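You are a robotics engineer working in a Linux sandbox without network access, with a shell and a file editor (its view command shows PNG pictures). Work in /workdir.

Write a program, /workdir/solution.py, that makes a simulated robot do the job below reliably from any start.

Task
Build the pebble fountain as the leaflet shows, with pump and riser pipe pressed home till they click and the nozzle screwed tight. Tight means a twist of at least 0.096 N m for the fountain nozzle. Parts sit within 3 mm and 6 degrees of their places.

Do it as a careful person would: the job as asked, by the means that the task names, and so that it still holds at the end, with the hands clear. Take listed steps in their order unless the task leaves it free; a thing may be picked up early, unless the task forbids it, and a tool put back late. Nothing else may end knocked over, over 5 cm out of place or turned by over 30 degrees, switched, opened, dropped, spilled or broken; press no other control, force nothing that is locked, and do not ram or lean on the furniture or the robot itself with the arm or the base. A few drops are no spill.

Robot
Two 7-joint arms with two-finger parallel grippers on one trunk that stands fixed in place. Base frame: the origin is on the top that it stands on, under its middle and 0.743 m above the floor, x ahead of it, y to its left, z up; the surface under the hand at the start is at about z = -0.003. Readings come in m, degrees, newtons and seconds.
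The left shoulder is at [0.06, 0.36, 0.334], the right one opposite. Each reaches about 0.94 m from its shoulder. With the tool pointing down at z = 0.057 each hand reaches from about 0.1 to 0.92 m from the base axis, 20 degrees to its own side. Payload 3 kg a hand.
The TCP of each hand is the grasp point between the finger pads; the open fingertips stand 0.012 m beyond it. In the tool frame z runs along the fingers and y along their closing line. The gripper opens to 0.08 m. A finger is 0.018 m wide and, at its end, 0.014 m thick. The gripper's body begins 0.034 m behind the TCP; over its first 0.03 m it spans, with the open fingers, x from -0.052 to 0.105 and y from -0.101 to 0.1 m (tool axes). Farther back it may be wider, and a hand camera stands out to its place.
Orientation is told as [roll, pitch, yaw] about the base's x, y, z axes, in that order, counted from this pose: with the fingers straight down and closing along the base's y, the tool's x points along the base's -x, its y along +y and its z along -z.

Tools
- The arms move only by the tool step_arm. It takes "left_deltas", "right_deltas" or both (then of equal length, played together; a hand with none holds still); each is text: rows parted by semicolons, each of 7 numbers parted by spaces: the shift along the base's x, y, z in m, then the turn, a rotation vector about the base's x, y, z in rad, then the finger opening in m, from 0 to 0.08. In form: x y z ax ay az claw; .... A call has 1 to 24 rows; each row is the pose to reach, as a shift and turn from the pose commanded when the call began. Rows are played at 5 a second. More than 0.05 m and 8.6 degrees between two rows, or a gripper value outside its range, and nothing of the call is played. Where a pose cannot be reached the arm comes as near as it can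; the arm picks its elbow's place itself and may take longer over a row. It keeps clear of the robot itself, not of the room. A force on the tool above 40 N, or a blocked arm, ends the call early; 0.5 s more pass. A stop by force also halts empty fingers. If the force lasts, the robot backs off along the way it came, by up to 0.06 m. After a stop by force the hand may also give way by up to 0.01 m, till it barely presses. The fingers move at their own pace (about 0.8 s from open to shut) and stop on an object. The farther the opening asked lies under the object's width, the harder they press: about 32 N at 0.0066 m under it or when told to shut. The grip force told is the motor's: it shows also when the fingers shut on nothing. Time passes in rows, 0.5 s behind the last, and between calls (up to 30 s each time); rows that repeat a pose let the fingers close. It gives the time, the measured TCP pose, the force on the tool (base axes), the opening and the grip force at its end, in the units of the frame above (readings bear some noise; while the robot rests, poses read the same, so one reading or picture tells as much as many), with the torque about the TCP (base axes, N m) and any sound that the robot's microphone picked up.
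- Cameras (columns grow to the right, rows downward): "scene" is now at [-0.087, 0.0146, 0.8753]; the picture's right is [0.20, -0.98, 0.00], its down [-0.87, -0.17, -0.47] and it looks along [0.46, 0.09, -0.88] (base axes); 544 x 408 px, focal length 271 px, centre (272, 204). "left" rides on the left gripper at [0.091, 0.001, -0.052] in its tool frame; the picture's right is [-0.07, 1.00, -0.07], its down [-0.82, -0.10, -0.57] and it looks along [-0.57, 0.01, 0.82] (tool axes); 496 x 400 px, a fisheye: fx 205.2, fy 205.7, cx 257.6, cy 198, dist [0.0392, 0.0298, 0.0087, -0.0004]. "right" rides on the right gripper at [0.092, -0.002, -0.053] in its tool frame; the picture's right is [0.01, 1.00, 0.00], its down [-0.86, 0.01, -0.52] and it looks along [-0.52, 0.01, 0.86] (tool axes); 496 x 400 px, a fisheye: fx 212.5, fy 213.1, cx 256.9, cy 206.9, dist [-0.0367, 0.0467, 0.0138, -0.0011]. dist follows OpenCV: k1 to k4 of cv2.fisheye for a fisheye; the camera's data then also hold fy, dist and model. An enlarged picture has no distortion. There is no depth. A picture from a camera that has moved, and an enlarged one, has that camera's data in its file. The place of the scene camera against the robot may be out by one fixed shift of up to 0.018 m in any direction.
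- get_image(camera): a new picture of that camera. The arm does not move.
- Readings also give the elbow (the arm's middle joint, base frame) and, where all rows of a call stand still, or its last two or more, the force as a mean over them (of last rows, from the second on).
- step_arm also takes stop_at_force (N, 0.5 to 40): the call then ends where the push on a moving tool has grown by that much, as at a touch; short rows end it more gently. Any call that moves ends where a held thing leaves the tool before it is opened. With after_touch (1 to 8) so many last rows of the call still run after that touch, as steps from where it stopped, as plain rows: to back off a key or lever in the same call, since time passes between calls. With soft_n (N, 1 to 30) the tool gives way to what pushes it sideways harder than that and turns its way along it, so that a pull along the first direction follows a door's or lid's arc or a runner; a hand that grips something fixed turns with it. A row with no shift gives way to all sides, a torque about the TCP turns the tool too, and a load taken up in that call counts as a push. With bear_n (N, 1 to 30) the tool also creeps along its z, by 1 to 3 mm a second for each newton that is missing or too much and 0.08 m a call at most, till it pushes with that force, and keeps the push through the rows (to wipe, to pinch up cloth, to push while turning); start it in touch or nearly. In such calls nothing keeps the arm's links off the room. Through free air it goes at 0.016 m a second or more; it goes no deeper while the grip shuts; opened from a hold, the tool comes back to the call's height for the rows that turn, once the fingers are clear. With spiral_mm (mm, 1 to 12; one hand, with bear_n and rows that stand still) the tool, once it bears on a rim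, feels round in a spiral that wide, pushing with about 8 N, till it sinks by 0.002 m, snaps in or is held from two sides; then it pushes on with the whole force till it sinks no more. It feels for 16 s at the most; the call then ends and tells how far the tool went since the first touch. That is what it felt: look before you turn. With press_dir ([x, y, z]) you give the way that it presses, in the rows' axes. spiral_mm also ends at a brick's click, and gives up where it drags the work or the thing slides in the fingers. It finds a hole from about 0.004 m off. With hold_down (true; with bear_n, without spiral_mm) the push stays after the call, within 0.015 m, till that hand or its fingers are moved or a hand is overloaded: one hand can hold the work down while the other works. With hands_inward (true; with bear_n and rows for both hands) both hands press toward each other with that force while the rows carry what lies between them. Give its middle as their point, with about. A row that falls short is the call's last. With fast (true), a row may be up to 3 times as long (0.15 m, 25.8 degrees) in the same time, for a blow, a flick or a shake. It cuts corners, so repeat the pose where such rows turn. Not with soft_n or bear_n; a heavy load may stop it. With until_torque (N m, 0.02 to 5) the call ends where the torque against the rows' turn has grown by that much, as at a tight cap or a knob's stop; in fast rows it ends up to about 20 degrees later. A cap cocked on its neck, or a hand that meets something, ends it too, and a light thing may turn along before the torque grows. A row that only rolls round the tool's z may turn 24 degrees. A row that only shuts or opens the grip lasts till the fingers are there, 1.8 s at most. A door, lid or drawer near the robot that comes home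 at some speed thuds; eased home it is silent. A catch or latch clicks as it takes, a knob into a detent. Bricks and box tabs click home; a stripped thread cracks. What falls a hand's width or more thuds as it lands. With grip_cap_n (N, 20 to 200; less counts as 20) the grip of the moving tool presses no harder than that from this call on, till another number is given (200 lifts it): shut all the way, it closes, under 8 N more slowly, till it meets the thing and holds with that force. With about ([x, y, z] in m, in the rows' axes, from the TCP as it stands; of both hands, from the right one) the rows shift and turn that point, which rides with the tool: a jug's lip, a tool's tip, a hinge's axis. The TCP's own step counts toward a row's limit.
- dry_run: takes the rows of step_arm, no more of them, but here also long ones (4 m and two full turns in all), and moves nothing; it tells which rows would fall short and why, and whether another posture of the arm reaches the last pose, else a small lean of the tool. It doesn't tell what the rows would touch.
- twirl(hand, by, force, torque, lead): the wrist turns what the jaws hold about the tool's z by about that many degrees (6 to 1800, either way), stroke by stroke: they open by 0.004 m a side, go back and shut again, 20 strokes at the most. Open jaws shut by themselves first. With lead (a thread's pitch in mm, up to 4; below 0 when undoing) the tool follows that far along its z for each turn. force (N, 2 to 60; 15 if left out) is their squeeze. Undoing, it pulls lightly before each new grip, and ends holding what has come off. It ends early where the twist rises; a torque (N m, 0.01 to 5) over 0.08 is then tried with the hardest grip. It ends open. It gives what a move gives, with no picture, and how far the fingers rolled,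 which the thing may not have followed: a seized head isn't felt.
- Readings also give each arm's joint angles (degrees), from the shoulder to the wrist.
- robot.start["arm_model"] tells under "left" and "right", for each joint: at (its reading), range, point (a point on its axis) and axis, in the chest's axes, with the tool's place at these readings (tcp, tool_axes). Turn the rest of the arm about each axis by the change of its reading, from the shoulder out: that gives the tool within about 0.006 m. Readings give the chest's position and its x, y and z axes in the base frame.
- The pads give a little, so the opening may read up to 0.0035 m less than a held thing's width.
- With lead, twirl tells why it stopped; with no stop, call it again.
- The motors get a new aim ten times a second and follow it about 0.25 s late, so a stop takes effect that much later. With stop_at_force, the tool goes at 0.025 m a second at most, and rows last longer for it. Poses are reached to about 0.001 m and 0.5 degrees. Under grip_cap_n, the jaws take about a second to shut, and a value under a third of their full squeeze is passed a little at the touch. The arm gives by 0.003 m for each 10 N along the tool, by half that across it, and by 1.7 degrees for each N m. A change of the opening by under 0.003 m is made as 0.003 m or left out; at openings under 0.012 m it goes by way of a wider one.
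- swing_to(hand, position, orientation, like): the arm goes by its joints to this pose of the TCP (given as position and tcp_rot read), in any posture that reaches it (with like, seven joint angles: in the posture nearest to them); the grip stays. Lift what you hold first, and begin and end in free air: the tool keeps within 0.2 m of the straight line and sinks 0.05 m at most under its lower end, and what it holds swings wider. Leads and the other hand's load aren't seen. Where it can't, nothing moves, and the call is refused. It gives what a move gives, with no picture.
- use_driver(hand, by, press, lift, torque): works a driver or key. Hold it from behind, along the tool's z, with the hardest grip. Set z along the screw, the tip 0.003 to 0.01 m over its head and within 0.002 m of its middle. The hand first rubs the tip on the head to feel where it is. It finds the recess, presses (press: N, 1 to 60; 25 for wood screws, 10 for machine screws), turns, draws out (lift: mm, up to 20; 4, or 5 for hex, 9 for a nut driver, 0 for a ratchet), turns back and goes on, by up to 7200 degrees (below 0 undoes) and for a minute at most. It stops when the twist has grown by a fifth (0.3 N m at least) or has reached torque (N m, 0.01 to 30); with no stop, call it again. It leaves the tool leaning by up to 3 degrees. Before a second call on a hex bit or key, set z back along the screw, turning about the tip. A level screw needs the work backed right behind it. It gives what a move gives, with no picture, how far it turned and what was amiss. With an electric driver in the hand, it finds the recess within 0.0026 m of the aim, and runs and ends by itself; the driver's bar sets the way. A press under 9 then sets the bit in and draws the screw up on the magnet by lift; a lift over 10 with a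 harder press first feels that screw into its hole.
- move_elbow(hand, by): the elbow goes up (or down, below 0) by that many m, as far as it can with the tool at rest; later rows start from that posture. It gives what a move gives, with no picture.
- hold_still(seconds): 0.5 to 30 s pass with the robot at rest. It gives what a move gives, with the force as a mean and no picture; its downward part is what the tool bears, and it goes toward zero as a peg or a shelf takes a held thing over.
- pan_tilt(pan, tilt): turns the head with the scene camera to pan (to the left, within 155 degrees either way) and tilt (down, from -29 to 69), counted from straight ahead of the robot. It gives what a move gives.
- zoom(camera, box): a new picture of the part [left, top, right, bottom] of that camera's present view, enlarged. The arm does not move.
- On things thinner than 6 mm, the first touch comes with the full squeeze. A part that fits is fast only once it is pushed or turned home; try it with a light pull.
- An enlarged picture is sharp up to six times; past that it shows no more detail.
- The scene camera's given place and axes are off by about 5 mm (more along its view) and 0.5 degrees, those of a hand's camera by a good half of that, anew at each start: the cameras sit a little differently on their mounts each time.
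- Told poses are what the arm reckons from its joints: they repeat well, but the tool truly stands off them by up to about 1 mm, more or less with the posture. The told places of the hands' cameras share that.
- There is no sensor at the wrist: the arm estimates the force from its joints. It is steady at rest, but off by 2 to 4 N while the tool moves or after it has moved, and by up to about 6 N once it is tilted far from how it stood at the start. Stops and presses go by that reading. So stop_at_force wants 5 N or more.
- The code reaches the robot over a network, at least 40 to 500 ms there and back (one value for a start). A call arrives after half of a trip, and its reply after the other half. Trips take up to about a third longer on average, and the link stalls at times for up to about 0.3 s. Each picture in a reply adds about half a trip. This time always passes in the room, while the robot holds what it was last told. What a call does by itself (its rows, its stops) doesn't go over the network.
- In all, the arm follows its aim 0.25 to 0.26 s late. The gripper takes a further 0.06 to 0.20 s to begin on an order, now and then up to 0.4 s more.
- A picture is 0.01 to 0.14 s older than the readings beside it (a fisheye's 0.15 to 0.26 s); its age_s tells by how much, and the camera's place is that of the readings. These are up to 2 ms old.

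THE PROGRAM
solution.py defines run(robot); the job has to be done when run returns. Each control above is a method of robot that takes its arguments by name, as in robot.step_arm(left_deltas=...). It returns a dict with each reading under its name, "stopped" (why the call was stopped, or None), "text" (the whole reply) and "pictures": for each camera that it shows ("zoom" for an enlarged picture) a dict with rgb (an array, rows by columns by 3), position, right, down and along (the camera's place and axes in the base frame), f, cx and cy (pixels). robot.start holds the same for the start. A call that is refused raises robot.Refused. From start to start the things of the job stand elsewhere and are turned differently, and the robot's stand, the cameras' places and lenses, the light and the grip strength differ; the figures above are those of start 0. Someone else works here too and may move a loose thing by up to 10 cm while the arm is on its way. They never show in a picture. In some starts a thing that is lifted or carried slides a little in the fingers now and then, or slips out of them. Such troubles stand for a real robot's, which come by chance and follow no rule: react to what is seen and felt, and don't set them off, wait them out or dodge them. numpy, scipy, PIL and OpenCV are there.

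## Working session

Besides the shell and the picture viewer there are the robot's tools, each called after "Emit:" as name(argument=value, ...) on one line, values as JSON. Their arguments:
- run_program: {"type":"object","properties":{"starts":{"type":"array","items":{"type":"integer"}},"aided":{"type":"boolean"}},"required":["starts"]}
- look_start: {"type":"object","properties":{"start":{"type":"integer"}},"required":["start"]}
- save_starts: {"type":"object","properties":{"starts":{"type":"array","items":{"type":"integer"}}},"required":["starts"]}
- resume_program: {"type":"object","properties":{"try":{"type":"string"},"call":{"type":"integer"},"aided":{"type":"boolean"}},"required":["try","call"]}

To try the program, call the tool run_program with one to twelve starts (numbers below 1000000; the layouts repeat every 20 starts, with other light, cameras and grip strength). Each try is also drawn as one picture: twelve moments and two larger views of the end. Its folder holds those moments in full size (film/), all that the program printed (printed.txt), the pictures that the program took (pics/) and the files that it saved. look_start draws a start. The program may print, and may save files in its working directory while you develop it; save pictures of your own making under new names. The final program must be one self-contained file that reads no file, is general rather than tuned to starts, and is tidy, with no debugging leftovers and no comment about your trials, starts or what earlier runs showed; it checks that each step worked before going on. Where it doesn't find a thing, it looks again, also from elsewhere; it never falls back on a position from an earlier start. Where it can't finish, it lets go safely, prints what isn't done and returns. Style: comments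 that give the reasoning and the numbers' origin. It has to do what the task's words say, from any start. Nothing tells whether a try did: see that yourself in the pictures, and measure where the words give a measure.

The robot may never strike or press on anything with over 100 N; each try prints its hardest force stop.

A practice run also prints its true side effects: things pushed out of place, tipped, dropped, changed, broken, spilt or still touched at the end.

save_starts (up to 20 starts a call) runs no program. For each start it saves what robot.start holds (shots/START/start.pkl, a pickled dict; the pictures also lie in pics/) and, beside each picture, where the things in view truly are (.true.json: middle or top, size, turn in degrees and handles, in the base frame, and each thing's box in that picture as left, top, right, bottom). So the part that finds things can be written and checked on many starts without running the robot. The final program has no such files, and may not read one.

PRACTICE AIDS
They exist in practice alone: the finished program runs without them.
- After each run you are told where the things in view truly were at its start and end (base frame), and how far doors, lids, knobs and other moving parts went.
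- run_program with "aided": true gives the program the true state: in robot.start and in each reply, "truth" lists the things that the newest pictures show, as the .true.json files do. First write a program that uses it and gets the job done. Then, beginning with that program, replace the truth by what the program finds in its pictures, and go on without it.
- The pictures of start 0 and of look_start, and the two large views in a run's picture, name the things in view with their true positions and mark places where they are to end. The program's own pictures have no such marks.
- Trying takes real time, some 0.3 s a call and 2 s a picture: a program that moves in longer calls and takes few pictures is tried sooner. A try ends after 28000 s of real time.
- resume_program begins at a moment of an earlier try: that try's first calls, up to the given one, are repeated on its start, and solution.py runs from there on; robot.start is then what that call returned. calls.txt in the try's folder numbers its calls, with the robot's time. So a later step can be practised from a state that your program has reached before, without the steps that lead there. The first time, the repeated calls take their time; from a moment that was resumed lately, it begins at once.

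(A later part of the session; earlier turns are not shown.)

```bash
cd /workdir && ls && wc -l src/*.py && cat build.sh && cat src/80_job.py
```

```text
base0.py
body.py
bodyfit.py
build.sh
chk.py
dev.py
dims.py
e1.py
e2.py
e3.py
e4.py
e5.py
e6.py
ed.py
exp.sh
exp_common.py
fm.py
learn.py
learn2.py
lg.sh
lib.py
mont.py
opts.py
pics
py
runs
shots
solution.py
src
src.bak1
src.bak2
src.bak3
src.bak4
stand.py
start0
t1.py
t10.py
t11.py
t2.py
t3.py
t4.py
t5.py
t6.py
t7.py
t8.py
t9.py
tips.py
tmp
truth.py
vf.py
why.sh
   196 src/10_kin.py
   110 src/15_body.py
   103 src/20_cam.py
   176 src/30_fit.py
   124 src/40_parts.py
   214 src/50_find.py
   301 src/55_world.py
   365 src/60_plan.py
   214 src/70_arm.py
   571 src/80_job.py
  2374 total
#!/bin/sh
# build.sh final | build.sh ["python lines appended, e.g. RESUME=('029_start60',120);UNTIL=3;TRIES=1"]
cd /workdir
if [ "$1" = final ]; then cat src/*.py | grep -v '#DEV' > solution.py
else (echo "import os;os.environ['OPENBLAS_NUM_THREADS']='1'"; cat src/*.py dev.py; echo "$1") > solution.py; fi
python3 -c "compile(open('solution.py').read(),'s','exec')"


# ---------------------------------------------------------------- the job

TRIES = 8
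TIGHT = (0.125, 0.125, 0.125, 0.125, 0.11, 0.1)  # N m, call by call; 0.096 is asked, and the pads slip at about 0.19
# Where to try next (mm in the tool's level axes) when a part meets the rim of its seat. The camera
# looks along x, so that is where it judges worst.
PECKS = ((0, 0), (0, 0), (1.2, 0), (-1.2, 0), (0, 1.2), (0, -1.2), (2.4, 0), (-2.4, 0))


def surround(thing, margin):
    """Points round a thing, for an enlarged picture of it."""
    return (skin(thing.boxes(), 0.03)[:, None] + rectangle(margin, margin, 0)).reshape(-1, 3)


def easiest(stations, purpose):
    station = min(filter(None, stations), key=lambda station: station.strain, default=None)
    if not station:
        raise Trouble(f"there is no way to {purpose}")
    return station


def nearest_turn(seat, yaw):
    """The seat's pose, turned as near to `yaw` as the part's symmetry allows."""
    period = seat.kind.period
    return upright(seat.place, yaw + (wrap(yaw_of(seat.T) - yaw, period) if period else 0))


class Job:
    def __init__(self, robot):
        self.world = World()
        self.rig = Rig(robot, self.world)
        self.arms = self.rig.arms
        self.calibrated = False

    def planner(self, leave_out=None):
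        # Until the cameras are calibrated, the map may be out by 0.03 m.
        return Planner(self.world, self.arms, leave_out, doubtful=0.01 if self.calibrated else 0.04)

    # ---- getting to know the table

    def park_arms(self):
        if self.world.basin:
            planner = self.planner()
            for arm in self.arms:
                arm.park(planner)
            return
        # Before anything is known, they go straight up and back, over all that a table holds.
        for arm in self.arms:
            x, y, z = arm.tool[:3, 3]
            arm.glide(pose([min(x, 0.5), y, max(z, 0.42)], arm.tool[:3, :3]), step=0.04)
        for arm in self.arms:
            arm.swing(arm.q, PARKED)

    def scene_pictures(self, spots=()):
        """The head's view of the table, then enlarged pictures of some spots on it."""
        self.park_arms()
        self.rig.do("pan_tilt", pan=0, tilt=66)
        whole = self.rig.picture("scene")
        tiles = [self.rig.picture("scene", whole.frame(rectangle(0.26, 0.24, 0) + [x, y, 0])) for x, y in spots]
        return self.world.mark_ground("scene", [whole] + tiles, anew=True)

    def look_at(self, arm, planner, point, distance, lean, yaws=YAWS[::2]):
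        """Point a hand's camera at something from about that far; tells whether it could."""
        back = pose(-apply(SIGHT @ arm.lens.bracket, distance * UP))
        stations = [planner.station(arm, pose(point, tool_axes(yaw, lean)) @ back, 0) for yaw in yaws]
        for station in sorted(filter(None, stations), key=lambda station: station.strain + 30 * station.rise)[:3]:
            try:
                arm.visit(planner, station)
                return True
            except Trouble:
                continue
        return False

    def sight_fingertips(self, arm):
        """The fingertips tell how the camera is shifted on its mount, and how it is rolled."""
        pictures = [arm.picture(apply(arm.tool, slab(0.014, 0.012, -0.008, 0.018, y=y))) for y in (-0.043, 0.043)]
        found, steps = [], np.linspace(-0.009, 0.009, 7)
        for shift in sorted(product(steps, steps, steps[1::2]), key=np.linalg.norm):
            for picture in pictures:
                picture.screens = []
                picture.remount(pose(shift))
            fit = Fit(fingertips(arm.width), pictures, arm.tool, 1, doubt(mount=(3, 0, 0.4)), 2)
            found.append((fit.closeness, pictures[0].mount))
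            if fit.closeness > 0.68:  # laid on the wrong edges, it reaches about 0.45
                break
        self.world.mounts[arm.hand] = max(found, key=first)[1]

    def calibrate(self, arm):
        """Views of the basin from all round give the camera's true aim, the table's height and the kit's size."""
        world, planner, fits = self.world, self.planner(), []
        if not self.look_at(arm, planner, world.basin.place, 0.3, 35):
            raise Trouble(f"the {arm.hand} hand cannot look at the basin")
        self.sight_fingertips(arm)
        basin = world.spot_basin(world.mark_ground(arm.hand, [arm.picture()]), BASIN_SCALES)
        for view in range(4):
            yaws = 120 * view + np.arange(-30, 31, 15)
            if view == 0 or any(self.look_at(arm, planner, basin.place, *how, yaws) for how in ((0.22, 0), (0.27, 15))):
                pictures = [arm.picture(surround(basin, 0.015)), arm.picture(basin.place + circle(0.07, 0.015))]
                rough = Fit(BASIN.shape, pictures[:1], basin.T, basin.scale, doubt(10, 10, yaw=3), 8)
                fits.append(Fit(BASIN.shape + BAYS, pictures, rough.T, basin.scale, doubt(5, 5, 2, 2), 2))
                record(fits[-1], 'calibrate')  #DEV
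        return world.reconcile(arm.hand, fits)

    def measure_basin(self):
        world, overview = self.world, self.scene_pictures()
        world.basin = world.spot_basin(overview, BASIN_SCALES)
        world.map_clutter(overview)
        a, b = (self.calibrate(arm) for arm in self.arms)
        if not np.allclose(a.T, b.T, atol=[0.02] * 3 + [0.006]):
            raise Trouble("the two hands do not find the basin in the same place")
        world.basin = Thing(BASIN, upright((a.T + b.T)[:3, 3] / 2, yaw_of(a.T + b.T)), (a.scale + b.scale) / 2)

    def survey(self):
        """Look over the whole table, with the head and with each hand from two places that vary."""
        world = self.world
        if not self.calibrated:
            self.measure_basin()
        pictures = self.scene_pictures(product((0.17, 0.62), (-0.6, -0.2, 0.2, 0.6)))
        if not self.calibrated:
            world.line_up_scene(pictures)
            self.calibrated = True
        planner = self.planner()
        for spot in [(0.45, -0.2), (0.3, -0.58), (0.45, 0.2), (0.3, 0.58)] + 2 * world.hemmed_in:
            arm = self.arms[int(spot[1] < 0)]
            below = np.r_[spot[:2] + self.rig.random.uniform(-0.05, 0.05, 2), 0]
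            if self.look_at(arm, planner, below, 0.5, 35):
                views = [arm.picture(), arm.picture(below + circle(0.25, 0))]
                pictures += world.mark_ground(arm.hand, views, anew=True)
        world.take_stock(pictures)

    def check_neighbours(self, arm):
        """Bare mat where a thing near the hand should be means that the map is out of date."""
        picture = self.world.mark_ground(arm.hand, [arm.picture()])[0]
        for thing in self.world.loose + [self.world.basin]:
            if thing.quality > SURE and np.linalg.norm(thing.place - arm.tool[:3, 3]) < 0.3:
                if np.mean(picture.marked(thing.core(), picture.bare) & picture.shows(thing.core())) > 0.6:
                    raise Trouble(f"the {thing.kind.name} is no longer where it was")

    # ---- taking a part

    def plan(self, seat, parts):
        """The best next move toward filling a seat with one of these parts."""
        planners, moves = [self.planner(leave_out=part) for part in parts], []
        for way in (Planner.fitting, Planner.staging, Planner.dragging):
            if not any(move.cost < 2 * EASY for move in moves):
                moves += filter(None, (way(planner, part, seat) for planner, part in zip(planners, parts)))
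        return min(moves, key=lambda move: move.cost + 10 * (move.part.quality < SURE), default=None)

    def make_room(self, seat, parts):
        """No move serves. First look again, from more sides; then put a part that lies in the way aside."""
        world = self.world
        places, world.hemmed_in = world.hemmed_in, []
        for place in places:
            for other in sorted(world.loose, key=lambda thing: np.linalg.norm(thing.place - place))[1:4]:
                its_seat = world.seated(next(step for step in STEPS[world.done:] if step[0] is other.kind.whole))
                if self.plan(its_seat, [other]):
                    self.lay_down(self.fetch(its_seat, [other]))
                    return
        world.mistaken, world.hemmed_in = [], [part.place for part in parts[:1]]
        world.fallen.add(seat.kind)
        raise Trouble(f"no {seat.kind.name} " + ("can be reached" if parts else "is to be seen"))

    def examine(self, arm, part):
        """Settle from close by that the part is what it seemed, and just how it lies."""
        world, whole, fits = self.world, part.kind.whole, []
        picture = arm.picture(surround(part, 0.015), [world.basin] + world.built())
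        for kind in [whole] + whole.sides * (whole in world.fallen) + LOOK_ALIKES.get(whole, []):
            turned, propped = bool(kind.period), kind in PIPE.sides  # a fallen pipe may lie across the board's edge
            turns = turned * (8 if kind is part.kind else 90)
            guesses = [match_near(kind.shape, part.at(shifted(part.T, up * UP)), picture, 12, turns)
                       for up in (0, 0.005, -0.005)[:1 + 2 * propped]]
            guesses += [guesses[0] @ upright([0, 0, 0], 90)] * (kind in FILTER.sides)  # its face is nearly square
            sigma = doubt(3, 0.5 + 4 * propped, 3 * propped, 3 * turned)
            fit = best_fit(kind, [picture], guesses, part.scale, sigma, 2)
            fits.append((fit.closeness, fit, kind))
        if len(fits) > 2: print('  in kinds', np.round([f[0] for f in fits], 2), np.round(fit.T[2, 0], 3), file=LOG)  #DEV
        _, fit, kind = max(fits, key=first)
        record(fit, 'examine%d' % ([kind.whole] + kind.whole.sides).index(kind))  #DEV
        if fit.support < 0.4 or kind.whole is not whole:
            world.mistaken.append(part)
            raise Trouble(f"the {whole.name} is not where it seemed to be")
        height = max(fit.T[2, 3], world.table) if kind in PIPE.sides else part.place[2]
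        part.kind, part.T, part.quality = kind, pose([*fit.T[:2, 3], height], fit.T[:3, :3]), CLOSE_UP

    def take(self, arm, part, grip):
        """Come down on a part, shut the fingers, see how it lies between them, and lift it."""
        kind = part.kind
        arm.opening = opening_for(part, grip)
        arm.move(shifted(grip, arm.above(grip) * UP))
        arm.move(shifted(grip, (part.top - tips_height(grip) + 0.012) * UP))
        # A fallen part may lie propped up, so that the fingers land early. That will do if they are beside it.
        early = not arm.glide(grip, 0.003, stop_at_force=TOUCH) and arm.above(grip) > 0.003
        if early:
            if kind.whole not in self.world.fallen or tips_height(arm.tool) > part.top - 0.005:
                arm.failures.append(grip)
                raise Trouble(f"the fingers met something beside the {kind.name}")
            arm.rise(0.003)
        arm.jaws(0, LEAST_SQUEEZE if kind.whole in SOFT else FULL_SQUEEZE)
        narrowest = np.ptp(kind.solids[kind in (PIPE, DECK)][:, :2], axis=0).min() * part.scale / 1000
        if not 0.9 * narrowest - 0.003 < arm.width < width_across(part, grip) + 0.002:
            arm.jaws(opening_for(part, grip))
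            self.world.mistaken.append(part)
            raise Trouble(f"the fingers did not close on the {kind.name}")
        picture = arm.picture(surround(part, 0.006))
        guesses = [part.T, match_near(kind.shape, part, picture, 3)]  # the jaws have centred it
        guesses += [shifted(part.T, arm.above(grip) * UP)] * bool(early)
        sigma = doubt(2, 0.8 + early, (kind.whole is PIPE) + 2 * early, 2 * bool(kind.period), size=0.4)
        fit = closest(Fit(kind.shape, [picture], T, part.scale, sigma, 2) for T in guesses)
        record(fit, 'take')  #DEV
        arm.held = Thing(kind, inverse(arm.tool) @ fit.T, fit.scale)
        self.world.loose.remove(part)
        self.lift_off(arm)

    def lift_off(self, arm):
        """Lift the held part. If it reaches under an arm's stand, draw it out first, and lift it past that."""
        points = skin(arm.part(arm.tool).boxes()[:1], 0.008)
        if berth(points) > 0:
            arm.rise(0.04)
            return
        up = np.clip(STAND_OVERHANG - 0.004 - points[:, 2].max(), 0.002, 0.025)
        heights = self.planner().heights
        ways = [by for radius in (0.01, 0.02, 0.03, 0.045, 0.06) for by in circle(radius, 0, 16)]
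        out = min(ways, key=lambda by: np.mean(look_up(heights, FINE, points + by) > points[:, 2] + up)
                  + 0.1 * np.linalg.norm(by) - 10 * min(0, berth(points + by)))
        arm.rise(up)
        arm.glide(shifted(arm.tool, out), 0.005, stop_at_force=TOUCH)
        arm.glide(shifted(arm.tool, 0.14 * UP), 0.015)

    def drag(self, arm, part, tool, by):
        """Rest the shut fingers on a part and slide it along; they grip it better than the mat does."""
        arm.jaws(0)
        self.feel_down(arm, tool, 0.006, -0.004)
        arm.glide(shifted(arm.tool, -BEARING * UP))
        arm.glide(shifted(arm.tool, by - BEARING * UP), 0.004, stop_at_force=2.5 * TOUCH)
        arm.rise(0.04)
        arm.failures.append(tool)  # should the part have stayed behind, the next try goes another way
        part.T, part.quality = shifted(part.T, by), JUST_MOVED

    def check_hold(self, arm):
        """See how the part lies in the fingers now: it may have slid down, and a long one may have swung."""
        part, kind = arm.part(arm.tool), arm.held.kind
        picture, turned, long = arm.picture(surround(part, 0.01)), bool(kind.period), kind is PIPE or kind.radius > 30
        fit = Fit(kind.shape, [picture], part.T, part.scale, doubt(1, 0.3, kind is PIPE, turned), 1)
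        swung = [arm.tool @ pose(rotation=turn([0, 1, 0], angle)) @ arm.held.T for angle in (-7, 7) if long]
        sigma, slides = doubt(2, 2, 2 * long, 2 * turned), np.arange(0, part.top - tips_height(arm.tool), 0.004)[:9]
        slid = closest(Fit(kind.shape, [picture], shifted(T, -down * UP), part.scale, sigma, 2)
                       for T in [part.T] + swung for down in slides)
< truncated lines 320-366 >
...eat."""
        world = self.world
        under = [thing for thing in world.built() if np.linalg.norm((thing.place - seat.place)[:2]) < 0.01]
        if under:
            thing = max(under, key=lambda thing: thing.top)
            return thing, PIPE_TIP if thing.kind is PIPE else thing.kind.shape, thing.top
        if seat.kind is CUP:
            return seat, CUP_RING, seat.place[2] + SHALLOW[CUP][0]
        return world.basin, BAYS, seat.place[2] + 0.008

    def measure_seat(self, arm, planner, seat):
        """Where the seat is for this hand: seen past the held part from two sides, in the posture that will fit it."""
        basin, (thing, shape, mouth) = self.world.basin, self.landmark(seat)
        others = [other for other in self.world.built() if other.top > mouth + 0.001]
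        walls = [basin.T @ pose(rotation=basin.scale * np.eye(3)) @ B for B in WALLS]
        above = shifted(nearest_turn(seat, yaw_of(arm.part(arm.tool).T)) @ inverse(arm.held.T),
                        (planner.limits(seat)["clearance"] + 0.015) * UP)
        spot = np.r_[seat.place[:2], mouth]
        views = []
        # The deck fits the basin to half a degree, so it is moved aside till the basin's rim shows as well.
        radii = (0.12, 0.14) if seat.kind is DECK else (0.03, 0.045, 0.06, 0.08, 0.1)
        for offset in np.concatenate([circle(radius, 0, 12) for radius in radii]):
            tool = shifted(above, offset)
            view = arm.view_from(tool)
            view.screens += walls + [B for other in others + [arm.part(tool)] for B in other.boxes()]
            shown = view.shows(spot + circle(0.012 if thing.kind is PIPE else 0.028, 0, 24)).mean()
            if planner.can_sidestep(arm, above, offset):
                views.append((shown - 3 * np.linalg.norm(offset), offset))
        pair = max(combinations(views, 2), default=[(0, 0 * UP)],
                   key=lambda pair: pair[0][0] + pair[1][0] + min(0.6, 10 * np.linalg.norm(pair[0][1] - pair[1][1])))
        pictures, wide = [], []
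        arm.move(above)
        for _, offset in pair:
            arm.move(shifted(above, offset))
            radius = {PIPE: 0.02, BASIN: 0.06}.get(thing.kind, 0.04)
            pictures.append(arm.picture(spot + circle(radius, 0), others + [arm.part(arm.tool)]))
            pictures[-1].screens += walls
            if seat.kind is DECK or offset is pair[-1][1]:
                wide.append(arm.picture(surround(basin, 0.01), self.world.built() + [arm.part(arm.tool)]))
        whole = Fit(BASIN.shape, wide, basin.T, basin.scale, doubt(2, 1, yaw=1), 2)
        record(whole, 'whole')  #DEV
        guesses = [thing.T] + [match_near(shape, thing, picture, 6) for picture in pictures]
        sigma = doubt(across=3, height=1, yaw=2 * (thing.kind is BASIN))
        fit = closest(Fit(shape, pictures, T, thing.scale, sigma, 1.5) for T in guesses)
        record(fit, 'seat')  #DEV
        if fit.support < 0.3 or whole.seen > 0.3 and whole.support < 0.4:
            raise Trouble(f"the seat of the {seat.kind.name} is not where it was")
        correction = fit.T @ inverse(thing.T)
        turned = whole.moved[5] * (seat.kind is DECK)
        return seat.at(correction @ seat.T @ upright([0, 0, 0], turned)), apply(correction, spot)[2]

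    def insert(self, arm, seat):
        """Bring the held part down into its seat, or onto the pipe as far as the hand can follow."""
        kind, planner, opening = seat.kind, self.planner(), arm.width + 2 * PLAY
        limits = planner.limits(seat)
        limits["most_drop"] += 0.004
        arm.visit(planner, easiest((planner.delivery(arm, T @ inverse(arm.held.T), opening, arm.load, **limits)
                                    for T in equivalents(seat)), f"fit the {kind.name} as it is held"))
        for peck in PECKS:
            self.check_hold(arm)
            found, mouth = self.measure_seat(arm, planner, seat)
            yaw = yaw_of(arm.part(arm.tool).T)
            home = nearest_turn(found, yaw) @ inverse(arm.held.T)
            home = shifted(home, turn(UP, yaw_of(home)) @ [*peck, 0] / 1000)
            depth, short = mouth - found.place[2], 0.0
            if kind in SHALLOW:
                # It enters by less than the cameras can tell, so it first feels the mouth's height beside the seat.
                sink, aside = SHALLOW[kind]
                felt = self.feel_down(arm, shifted(home, aside * home[:3, 1]), depth, depth - 0.005)
                depth = np.clip(felt, depth - 0.003, depth + 0.003)
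                short = depth - sink
                arm.rise(0.012)
            elif kind.drop:
                short = planner.lift_needed(nearest_turn(seat, yaw) @ inverse(arm.held.T), opening)
            left = self.feel_down(arm, home, depth, short - 0.0015 * (not kind.drop))
            print(f"  in {kind.name}: left {1000 * left:.1f} short {1000 * short:.1f} depth {1000 * depth:.1f} off {1000 * (found.place - seat.place)} {wrap(yaw_of(found.T) - yaw_of(seat.T)):.2f} err {1000 * (arm.tool - home)[:2, 3]} {np.degrees(rotvec(arm.tool[:3, :3] @ home[:3, :3].T))}", file=LOG)  #DEV
            if left < short + min(0.004, 0.55 * (depth - short)):
                return
            arm.rise(max(0, limits["clearance"] - left) + 0.02)
        raise Trouble(f"the {kind.name} does not go into its seat")

    def press_home(self, arm, seat, clicks_before):
        """Push fits take up to 25 N. That is about all the pads can hold, so last they bear on the part's shoulder."""
        for k, force in enumerate((18, 30, 33, 33)):
            if self.rig.clicks > clicks_before:
                break
            if k == 2:
                self.let_go(arm)
                arm.rise(seat.solids()[-1][:, 2].min() + 0.004 - tips_height(arm.tool))
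                arm.jaws(0)
                arm.held = seat.at(inverse(arm.tool) @ seat.T)
            arm.push(force)
        if self.rig.clicks == clicks_before:
            raise Trouble(f"the {seat.kind.name} did not click")

    def fetch(self, seat, parts):
        """Get one of the parts into a hand that can fit it; returns that arm."""
        for _ in range(12):
            move = self.plan(seat, parts)
            if not move:
                self.make_room(seat, parts)
                continue
            arm, part, planner, grip = move.take.arm, move.part, self.planner(leave_out=move.part), move.take.tool
            parts, expected = [part], copy(part)
            if part.quality < CLOSE_UP or not np.allclose(arm.tool[:2], grip[:2], atol=[0.15] * 3 + [0.025]):
                arm.opening = WIDEST
                arm.visit(self.planner(), move.take)
                self.check_neighbours(arm)
                arm.move(shifted(grip, max(HOVER, planner.lift_needed(grip, WIDEST) + 0.02) * UP))
                self.examine(arm, part)
            # A plan holds if it was made after a close look, which this one bears out.
            if expected.quality == CLOSE_UP and np.allclose(part.T, expected.T, atol=[0.05] * 3 + [0.005]):
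                grip = part.T @ inverse(expected.T) @ grip
                if move.dragged:
                    self.drag(arm, part, grip, move.goal.place - expected.place)
                    continue
                self.take(arm, part, grip)
                if part.kind is not move.goal.kind:  # it is to stand with that end up which is toward the wrist
                    arm.held = min(ends_of(arm.held), key=lambda held: held.T[2, 2] - 0.2 * held.T[0, 2])
                if move.goal is seat:
                    return arm
                self.lay_down(arm, equivalents(move.goal))
                parts = self.world.loose[-1:]
        raise Trouble(f"no hand gets a good hold of the {seat.kind.name}")

    def fill(self, seat):
        """Put in the part of one step."""
        arm = self.fetch(seat, [part for part in self.world.loose if part.kind.whole is seat.kind])
        clicks = self.rig.clicks
        self.insert(arm, seat)
        if seat.kind in (PUMP, PIPE):
            self.press_home(arm, seat, clicks)
        self.let_go(arm)
        self.world.done += 1
        arm.rise(0.05)

    # ---- finishing a step

    def tighten(self, seat):
        """Screw the nozzle down from above until the twist is reached."""
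        planner, pipe = self.planner(), self.world.fitted(PIPE)
        nozzle = seat.at(upright([*seat.place[:2], pipe.top - SHALLOW[NOZZLE][0]]))
        station = easiest((planner.station(arm, grip_on(nozzle, yaw, 0), 0.03) for arm in self.arms for yaw in YAWS),
                          "turn the nozzle")
        arm = station.arm
        arm.opening = opening_for(nozzle, station.tool)
        arm.visit(planner, station)
        picture = arm.picture(surround(nozzle, 0.015))
        guesses = [match_near(NOZZLE.shape, thing, picture, 6) for thing in (nozzle, seat)]
        fit = best_fit(NOZZLE, [picture], guesses, nozzle.scale, doubt(3, 1), 2)
        record(fit, 'tighten')  #DEV
        if fit.support < 0.3:
            self.world.take_back()
            raise Trouble("the nozzle did not stay on the pipe")
        grip = shifted(station.tool, fit.T[:3, 3] - nozzle.place)
        self.feel_down(arm, grip, 0.003, 0)
        for torque in TIGHT:
            stopped = self.rig.do("twirl", hand=arm.hand, by=720, force=20, torque=torque, lead=NOZZLE_PITCH)
            if stopped:
                break
        arm.opening, sunk = arm.width, -arm.above(station.tool)
        arm.rise(0.04)
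        if "torque asked" not in str(stopped) or sunk < 0.003:
            raise Trouble(f"the nozzle is not tight: {stopped}")

    def measure_turn(self, seat):
        """How far a part on the pipe is turned from its seat, seen from straight above together with the basin."""
        basin, planner = self.world.basin, self.planner()
        for arm in sorted(self.arms, key=lambda arm: np.linalg.norm(arm.tool[:3, 3] - seat.place)):
            if self.look_at(arm, planner, seat.place, 0.3, 35):
                picture = arm.picture(surround(basin, 0.01), [self.world.fitted(PIPE)])
                base = Fit(BASIN.shape, [picture], basin.T, basin.scale, doubt(2, 2, yaw=1), 3).T
                seat = seat.at(base @ inverse(basin.T) @ seat.T)
                if seat.kind is not DECK:
                    picture = arm.picture(surround(seat, 0.02), [self.world.fitted(PIPE)])
                guesses = [match_near(seat.kind.shape, seat.at(shifted(seat.T, up * UP)), picture, 2, turned)
                           for up, turned in ((0, 0), (0, 40), (0.01, 4))]
                fit = closest(Fit(seat.kind.shape, [picture], T, seat.scale, doubt(2, 3, yaw=3), 2) for T in guesses)
                record(fit, 'lie'); print(f"  in lie {1000 * (fit.T - seat.T)[:3, 3]} {wrap(yaw_of(fit.T) - yaw_of(seat.T), 360):.2f}", file=LOG)  #DEV
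                if fit.support > 0.3:
                    return wrap(yaw_of(fit.T) - yaw_of(seat.T))
        raise Trouble(f"the {seat.kind.name} is not to be seen on the pipe")

    def touch(self, seat, askew, end):
        """Rest the shut fingers on one end of a part on the pipe; returns the arm, and how much too high the end is."""
        planner = self.planner()
        length, _, height = seat.kind.solids[0].max(0) * seat.scale / 1000
        spot = apply(seat.T @ upright([0, 0, 0], askew), [0.72 * end * length, 0, height])
        station = easiest(planner.touches(spot, circle(0.005, 0, 6)), f"touch the {seat.kind.name}")
        station.arm.opening = 0
        station.arm.visit(planner, station)
        return station.arm, self.feel_down(station.arm, station.tool, 0.01, -0.005)

    def drag_round(self, arm, centre, angles):
        """Lead the resting fingers round the pipe, through some angles, at half a degree a row."""
        resting = inverse(pose(centre)) @ shifted(arm.tool, -BEARING * UP)
        legs = [np.linspace(a, b, 2 + int(2 * abs(b - a))) for a, b in zip([0] + angles, angles)]
        arm.follow([upright(centre, angle) @ resting for angle in np.concatenate(legs)])

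    def true_up(self, seat):
        """Turn a pebble back if it has swung round on its way down the pipe."""
        for end in (1, -1, 1, -1):
            askew = self.measure_turn(seat)
            if abs(askew) < 3:
                return
            arm, _ = self.touch(seat, askew, end)
            self.drag_round(arm, seat.place, [-askew - np.sign(askew)])  # the arm gives by about a degree's worth
            arm.rise(0.04)
        raise Trouble(f"the {seat.kind.name} does not point the right way")

    def settle(self, deck):
        """The deck mostly lands on the basin's rim, 10 mm too high. Turned to and fro, it drops in."""
        ends_down = 0
        for end in (1, -1) * 4:
            askew = 0 if ends_down else self.measure_turn(deck)
            arm, high = self.touch(deck, askew, end)
            print(f"  in settle {1000 * high:.1f}", file=LOG)  #DEV
            ends_down = ends_down + 1 if high < 0.004 else 0
            if not ends_down:
                self.drag_round(arm, deck.place, [angle - askew for angle in (3, -3, 0)])
            arm.rise(0.04)
            if ends_down == 2:
                return
        raise Trouble("the deck does not sink into the basin")

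    def finish(self, seat):
        if seat.kind is NOZZLE:
            self.tighten(seat)
        elif seat.kind is DECK:
            self.settle(seat)
        elif seat.kind.period == 360:
            self.true_up(seat)

    # ---- all of it

    def free_hands(self):
        for arm in self.arms:
            if arm.held:
                self.world.fallen.add(arm.held.kind.whole)
                self.lay_down(arm)

    def build(self):
        """Go through the steps. After any trouble, look over the whole table again."""
        world, surveyed, tries = self.world, False, 0
        while world.checked < len(STEPS) and tries < TRIES:
            try:
                if not surveyed:
                    self.free_hands()
                    self.survey()
                    surveyed = True
                seat = world.seated(STEPS[world.checked])
                if world.done == world.checked:
                    self.fill(seat)
                self.finish(seat)
                world.checked, world.hemmed_in, tries = world.done, [], 0
            except Trouble as trouble:
                print(trouble)
                print('!!', trouble, file=LOG)  #DEV
                surveyed, tries = False, tries + 1

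    def stand_clear(self):
        for arm, _ in product(self.arms, range(3)):
            try:
                self.free_hands()
                arm.park(self.planner())
            except Trouble as trouble:
                print(trouble)


def run(robot):
    job = Job(robot)
    job.build()
    if job.world.basin:
        job.stand_clear()
    undone = [step[0].name for step in STEPS[job.world.checked:]]
    print("Not done: " + ", ".join(undone) if undone else "The fountain is built.")
```

```bash
cd /workdir && sed -n 245,300p src/80_job.py && cat src/70_arm.py
```

```text
        fit = Fit(kind.shape, [picture], part.T, part.scale, doubt(1, 0.3, kind is PIPE, turned), 1)
        swung = [arm.tool @ pose(rotation=turn([0, 1, 0], angle)) @ arm.held.T for angle in (-7, 7) if long]
        sigma, slides = doubt(2, 2, 2 * long, 2 * turned), np.arange(0, part.top - tips_height(arm.tool), 0.004)[:9]
        slid = closest(Fit(kind.shape, [picture], shifted(T, -down * UP), part.scale, sigma, 2)
                       for T in [part.T] + swung for down in slides)
        if slid.closeness > fit.closeness + 0.08:  # its further freedoms alone gain up to that
            fit = slid
        print(f"  hold {kind.name}: sup {fit.support:.2f} clo {fit.closeness:.2f} slid {fit is slid} {slid.closeness:.2f} by {1000 * (fit.T - part.T)[:3, 3]} {np.degrees(rotvec(fit.T[:3, :3] @ part.T[:3, :3].T))}", file=LOG); record(fit, 'hold')  #DEV
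        if fit.support < 0.25:
            raise Trouble(f"the {kind.name} has shifted in the fingers")
        arm.held.T = inverse(arm.tool) @ fit.T

    def feel_down(self, arm, home, depth, end):
        """Go down to `end` above a pose, most slowly from `depth` on; returns how far above it the hand got.

        The joints stick a little, so it goes in legs, each of which takes out the last one's error."""
        arm.move(shifted(home, arm.above(home) * UP))
        for height, step in ((depth + 0.01, 0.005), (depth + 0.003, 0.004), (max(end, depth - 0.014), CREEP),
                             (end + 0.004, 0.004), (end, CREEP)):
            if height < arm.above(home) - 0.0007:
                if not arm.glide(shifted(home, height * UP), step, stop_at_force=TOUCH):
                    break
        return arm.above(home)

    def let_go(self, arm):
        part = arm.part(arm.tool)
        arm.held = None
        arm.jaws(min(WIDEST, max(arm.width + 2 * PLAY, 0.028)))
        return part

    def lay_down(self, arm, wanted=()):
        """Set the held part on the table: in one of the wanted poses, or else wherever there is room."""
        planner, opening, load = self.planner(), arm.width + 2 * PLAY, arm.load

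        def stations(goals):
            found = (planner.delivery(arm, T @ inverse(arm.held.T), opening, load, MOST_FALL + 0.004) for T in goals)
            return list(islice(filter(None, found), 12))

        anywhere = (laid.T for laid in planner.laid_out(arm.held, YAWS[::2]))
        station = easiest(stations(wanted) or stations(anywhere), f"put the {arm.held.kind.name} down")
        arm.visit(planner, station)
        arm.move(shifted(station.tool, 0.045 * UP))
        self.feel_down(arm, station.tool, 0.006, -0.002)
        part = self.let_go(arm)
        self.world.loose.append(Thing(part.kind, upright([*part.place[:2], self.world.table], yaw_of(part.T)),
                                      self.world.scale, JUST_MOVED))
        arm.rise(0.05)

    # ---- fitting it

    def landmark(self, seat):
        """The thing that a part goes onto, its edges that show where, and the mouth of the seat."""
        world = self.world
        under = [thing for thing in world.built() if np.linalg.norm((thing.place - seat.place)[:2]) < 0.01]
        if under:
            thing = max(under, key=lambda thing: thing.top)


# ---------------------------------------------------------------- moving and looking

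TOUCH = 6       # N: the least push that the arms tell from their own noise
EMPTY = 0.004   # m: fingers that are shut further than this hold nothing
LEAST_SQUEEZE, FULL_SQUEEZE = 20, 200  # N: the range of grip_cap_n
BEARING = 0.002  # m: aiming so far into a thing presses on it with about 5 N
CREEP = 0.0015  # m a row; a stop comes 0.25 s late, which at this pace adds only some 6 N


class Arm:
    """One arm. Its moves count from the measured pose, so each makes up for what the last one fell short."""

    def __init__(self, rig, hand):
        self.rig, self.hand = rig, hand
        self.kinematics = Kinematics(rig.readings, hand)
        self.stand = stand_balls(self.kinematics.shoulder)
        self.neighbour = None           # spheres round the other arm, which is parked
        self.opening = WIDEST
        self.lens = Picture(rig.readings["pictures"][hand], self.tool @ SIGHT)
        self.held = None                # the part in the fingers, in the tool's frame
        self.failures = []              # poses at which something went wrong
        self.trail = []                 # the postures from which its latest swings began

    def reading(self, name):
        return self.rig.readings[f"{self.hand}_{name}"]

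    @property
    def tool(self):
        turned = Rotation.from_euler("xyz", self.reading("tcp_rot"), degrees=True).as_matrix()
        return pose(self.reading("position"), turned @ FINGERS_DOWN)

    @property
    def q(self):
        return np.array(self.reading("joint angles"))

    @property
    def width(self):
        return self.reading("gripper_width")

    @property
    def load(self):
        return load_balls(self.held, np.eye(4)) if self.held else NO_LOAD

    def part(self, tool):
        return self.held.at(tool @ self.held.T)

    def boxes(self):
        _, upper, fore = arm_balls(self.kinematics, self.q)
        return cubes(np.r_[upper[0], fore[0], self.stand]) + self.hand_boxes(self.tool)

    def hand_boxes(self, tool):
        return [tool @ B for B in PALM + fingers(self.width)]

    def view_from(self, tool):
        """What the hand's camera would have in view from a pose."""
        view = copy(self.lens)
        view.carrier, view.screens = tool @ SIGHT, self.hand_boxes(tool)
        view.remount(self.rig.world.mounts[self.hand])
        return view

    def picture(self, around=None, screens=()):
        """A new picture, enlarged to the points `around` if there are any."""
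        box = None if around is None else self.view_from(self.tool).frame(around)
        return self.rig.picture(self.hand, box, self.tool @ SIGHT, screens)

    def do(self, control, **arguments):
        stopped = self.rig.do(control, **arguments)
        if self.held and (self.width < EMPTY or "left the tool" in str(stopped)):
            kind, self.held = self.held.kind.whole, None
            self.rig.world.fallen.add(kind)
            raise Trouble(f"the {kind.name} slipped out of the fingers")
        return stopped

    def play(self, poses, **how):
        """Go through some poses, one a row; tells whether the hand got to the last."""
        start = self.tool
        rows = [[*(T - start)[:3, 3], *rotvec(T[:3, :3] @ start[:3, :3].T), self.opening] for T in poses]
        text = "; ".join(" ".join(f"{value:.5f}" for value in row) for row in rows)
        stopped = self.do("step_arm", **{self.hand + "_deltas": text}, **how)
        return not stopped and np.linalg.norm((poses[-1] - self.tool)[:3, 3]) < 0.005

    def follow(self, poses, **how):
        return all(self.play(poses[k:k + 24], **how) for k in range(0, len(poses), 24))

    def glide(self, T, step=0.025, rest=0, **how):
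        """Go straight to a pose at `step` m a row, then stay for `rest` rows."""
        start = self.tool
        shift, twist = (T - start)[:3, 3], rotvec(T[:3, :3] @ start[:3, :3].T)
        count = 1 + int(max(np.linalg.norm(shift) / step, np.linalg.norm(twist) / 0.1))
        poses = [pose(start[:3, 3] + share * shift, from_rotvec(share * twist) @ start[:3, :3])
                 for share in np.arange(1, count + 1) / count] + [T] * rest
        return self.follow(poses, **how)

    def move(self, T, **how):
        """A glide through free air. It ends at rest, since pictures are a quarter of a second old."""
        if not self.glide(T, rest=3, **how) and (self.rig.readings["stopped"] or not self.glide(T, rest=3, **how)):
            self.failures.append(T)
            raise Trouble(f"the {self.hand} hand fell short: {self.rig.readings['stopped'] or 'out of reach'}")

    def rise(self, by):
        self.move(shifted(self.tool, by * UP), step=0.01)

    def above(self, T):
        return (self.tool - T)[2, 3]

    def jaws(self, opening, squeeze=FULL_SQUEEZE):
        self.opening = opening
        self.play([self.tool] * (6 if squeeze == FULL_SQUEEZE else 12), grip_cap_n=squeeze)

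    def push(self, force):
        """Press straight down with that force, then ease off.

        The arm gives by 0.4 mm a newton. Aiming no deeper keeps the palm off a part that slides in the fingers."""
        self.glide(shifted(self.tool, -(0.002 + 0.0004 * force) * UP), 0.0007, stop_at_force=force)
        for _ in range(8):
            if self.reading("contact_force")[2] > TOUCH:
                self.play([shifted(self.tool, 0.002 * UP)])

    def swing(self, a, b):
        """Go from one posture to another, in legs short enough that the tool's path stays nearly straight."""
        path = self.kinematics.forward(np.linspace(a, b, 15))[0]
        places, T = path[:, :3, 3], path[-1]
        bulge = np.linalg.norm(places - np.linspace(places[0], places[-1], 15), axis=1).max()
        if bulge < 0.12 and places[[0, -1], 2].min() - places[:, 2].min() < 0.03 and self.swing_to(T, b):
            return
        if abs(b - a).max() < 20:  # the robot refuses to swing close to its own body, but it will glide there
            self.move(T)
        else:
            self.swing(a, (a + b) / 2)
            self.swing((a + b) / 2, b)

    def swing_to(self, T, like):
        """Tells whether the robot agreed."""
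        angles = Rotation.from_matrix(T[:3, :3] @ FINGERS_DOWN).as_euler("xyz", degrees=True)
        try:
            stopped = self.do("swing_to", hand=self.hand, position=T[:3, 3].tolist(), orientation=angles.tolist(),
                              like=like.tolist())
        except Refusal:
            return False
        if stopped or abs(self.q - like).max() > 25:
            raise Trouble(f"the {self.hand} arm did not swing as planned: {stopped}")
        return True

    def withdraw(self, planner, least=0.0):
        """Rise straight up until the hand is free to swing."""
        rise = planner.rise_needed(self.tool, least, self.load)
        if rise > 0.007:
            self.glide(shifted(self.tool, rise * UP))

    def travel(self, planner, goals):
        """Swing to one of some postures. If that fails, start higher up and go another way."""
        held = self.held
        for attempt in range(5):
            self.withdraw(planner, 0.08 * (attempt > 0 and self.tool[2, 3] < 0.4))
            try:
                for q in planner.route(self, goals, self.load, self.rig.random, direct=attempt < 2):
                    self.trail = self.trail[-11:] + [self.q]
                    self.swing(self.q, q)
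                return
            except Trouble:
                if attempt == 4 or held is not self.held:
                    raise

    def park(self, planner):
        if abs(self.q - PARKED).max() > 10:
            self.travel(planner, [PARKED])

    def visit(self, planner, station):
        """Come to rest above a station, with the other arm out of the way."""
        for other in self.rig.arms:
            if other is not self:
                other.park(planner)
        held = self.held
        try:
            self.travel(planner, station.postures)
        except Trouble:
            if held is self.held:
                self.failures.append(station.tool)
            raise
        self.move(shifted(station.tool, station.rise * UP))


class Rig:
    """The robot, with its latest readings."""

    def __init__(self, robot, world):
        self.robot, self.world, self.readings = robot, world, robot.start
        self.random = np.random.default_rng(0)
        self.clicks = 0
        self.arms = [Arm(self, hand) for hand in HANDS]
        for arm, other in (self.arms, self.arms[::-1]):
            T, upper, fore = arm_balls(other.kinematics, PARKED)
            arm.neighbour = np.r_[other.stand, upper[0], fore[0], hand_balls(T, NO_LOAD)[0]]

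    def do(self, control, **arguments):
        """Call a control; returns why it stopped early, if it did."""
        try:
            self.readings = getattr(self.robot, control)(**arguments)
        except self.robot.Refused as refusal:
            raise Refusal(f"{control} was refused: {refusal}") from None
        self.clicks += any(word in str(self.readings.get("heard")) for word in ("snap", "click"))
        return self.readings["stopped"]

    def picture(self, camera, box=None, carrier=None, screens=()):
        if box is None:
            data = self.robot.get_image(camera=camera)["pictures"][camera]
        else:
            data = self.robot.zoom(camera=camera, box=box)["pictures"]["zoom"]
        body = cubes(POST_BALLS[:-1]) + [B for arm in self.arms for B in arm.boxes()]
        picture = Picture(data, carrier, self.world.mounts[camera], body, box is None)
        picture.screens += [B for thing in screens for B in thing.boxes()]
        return picture
```

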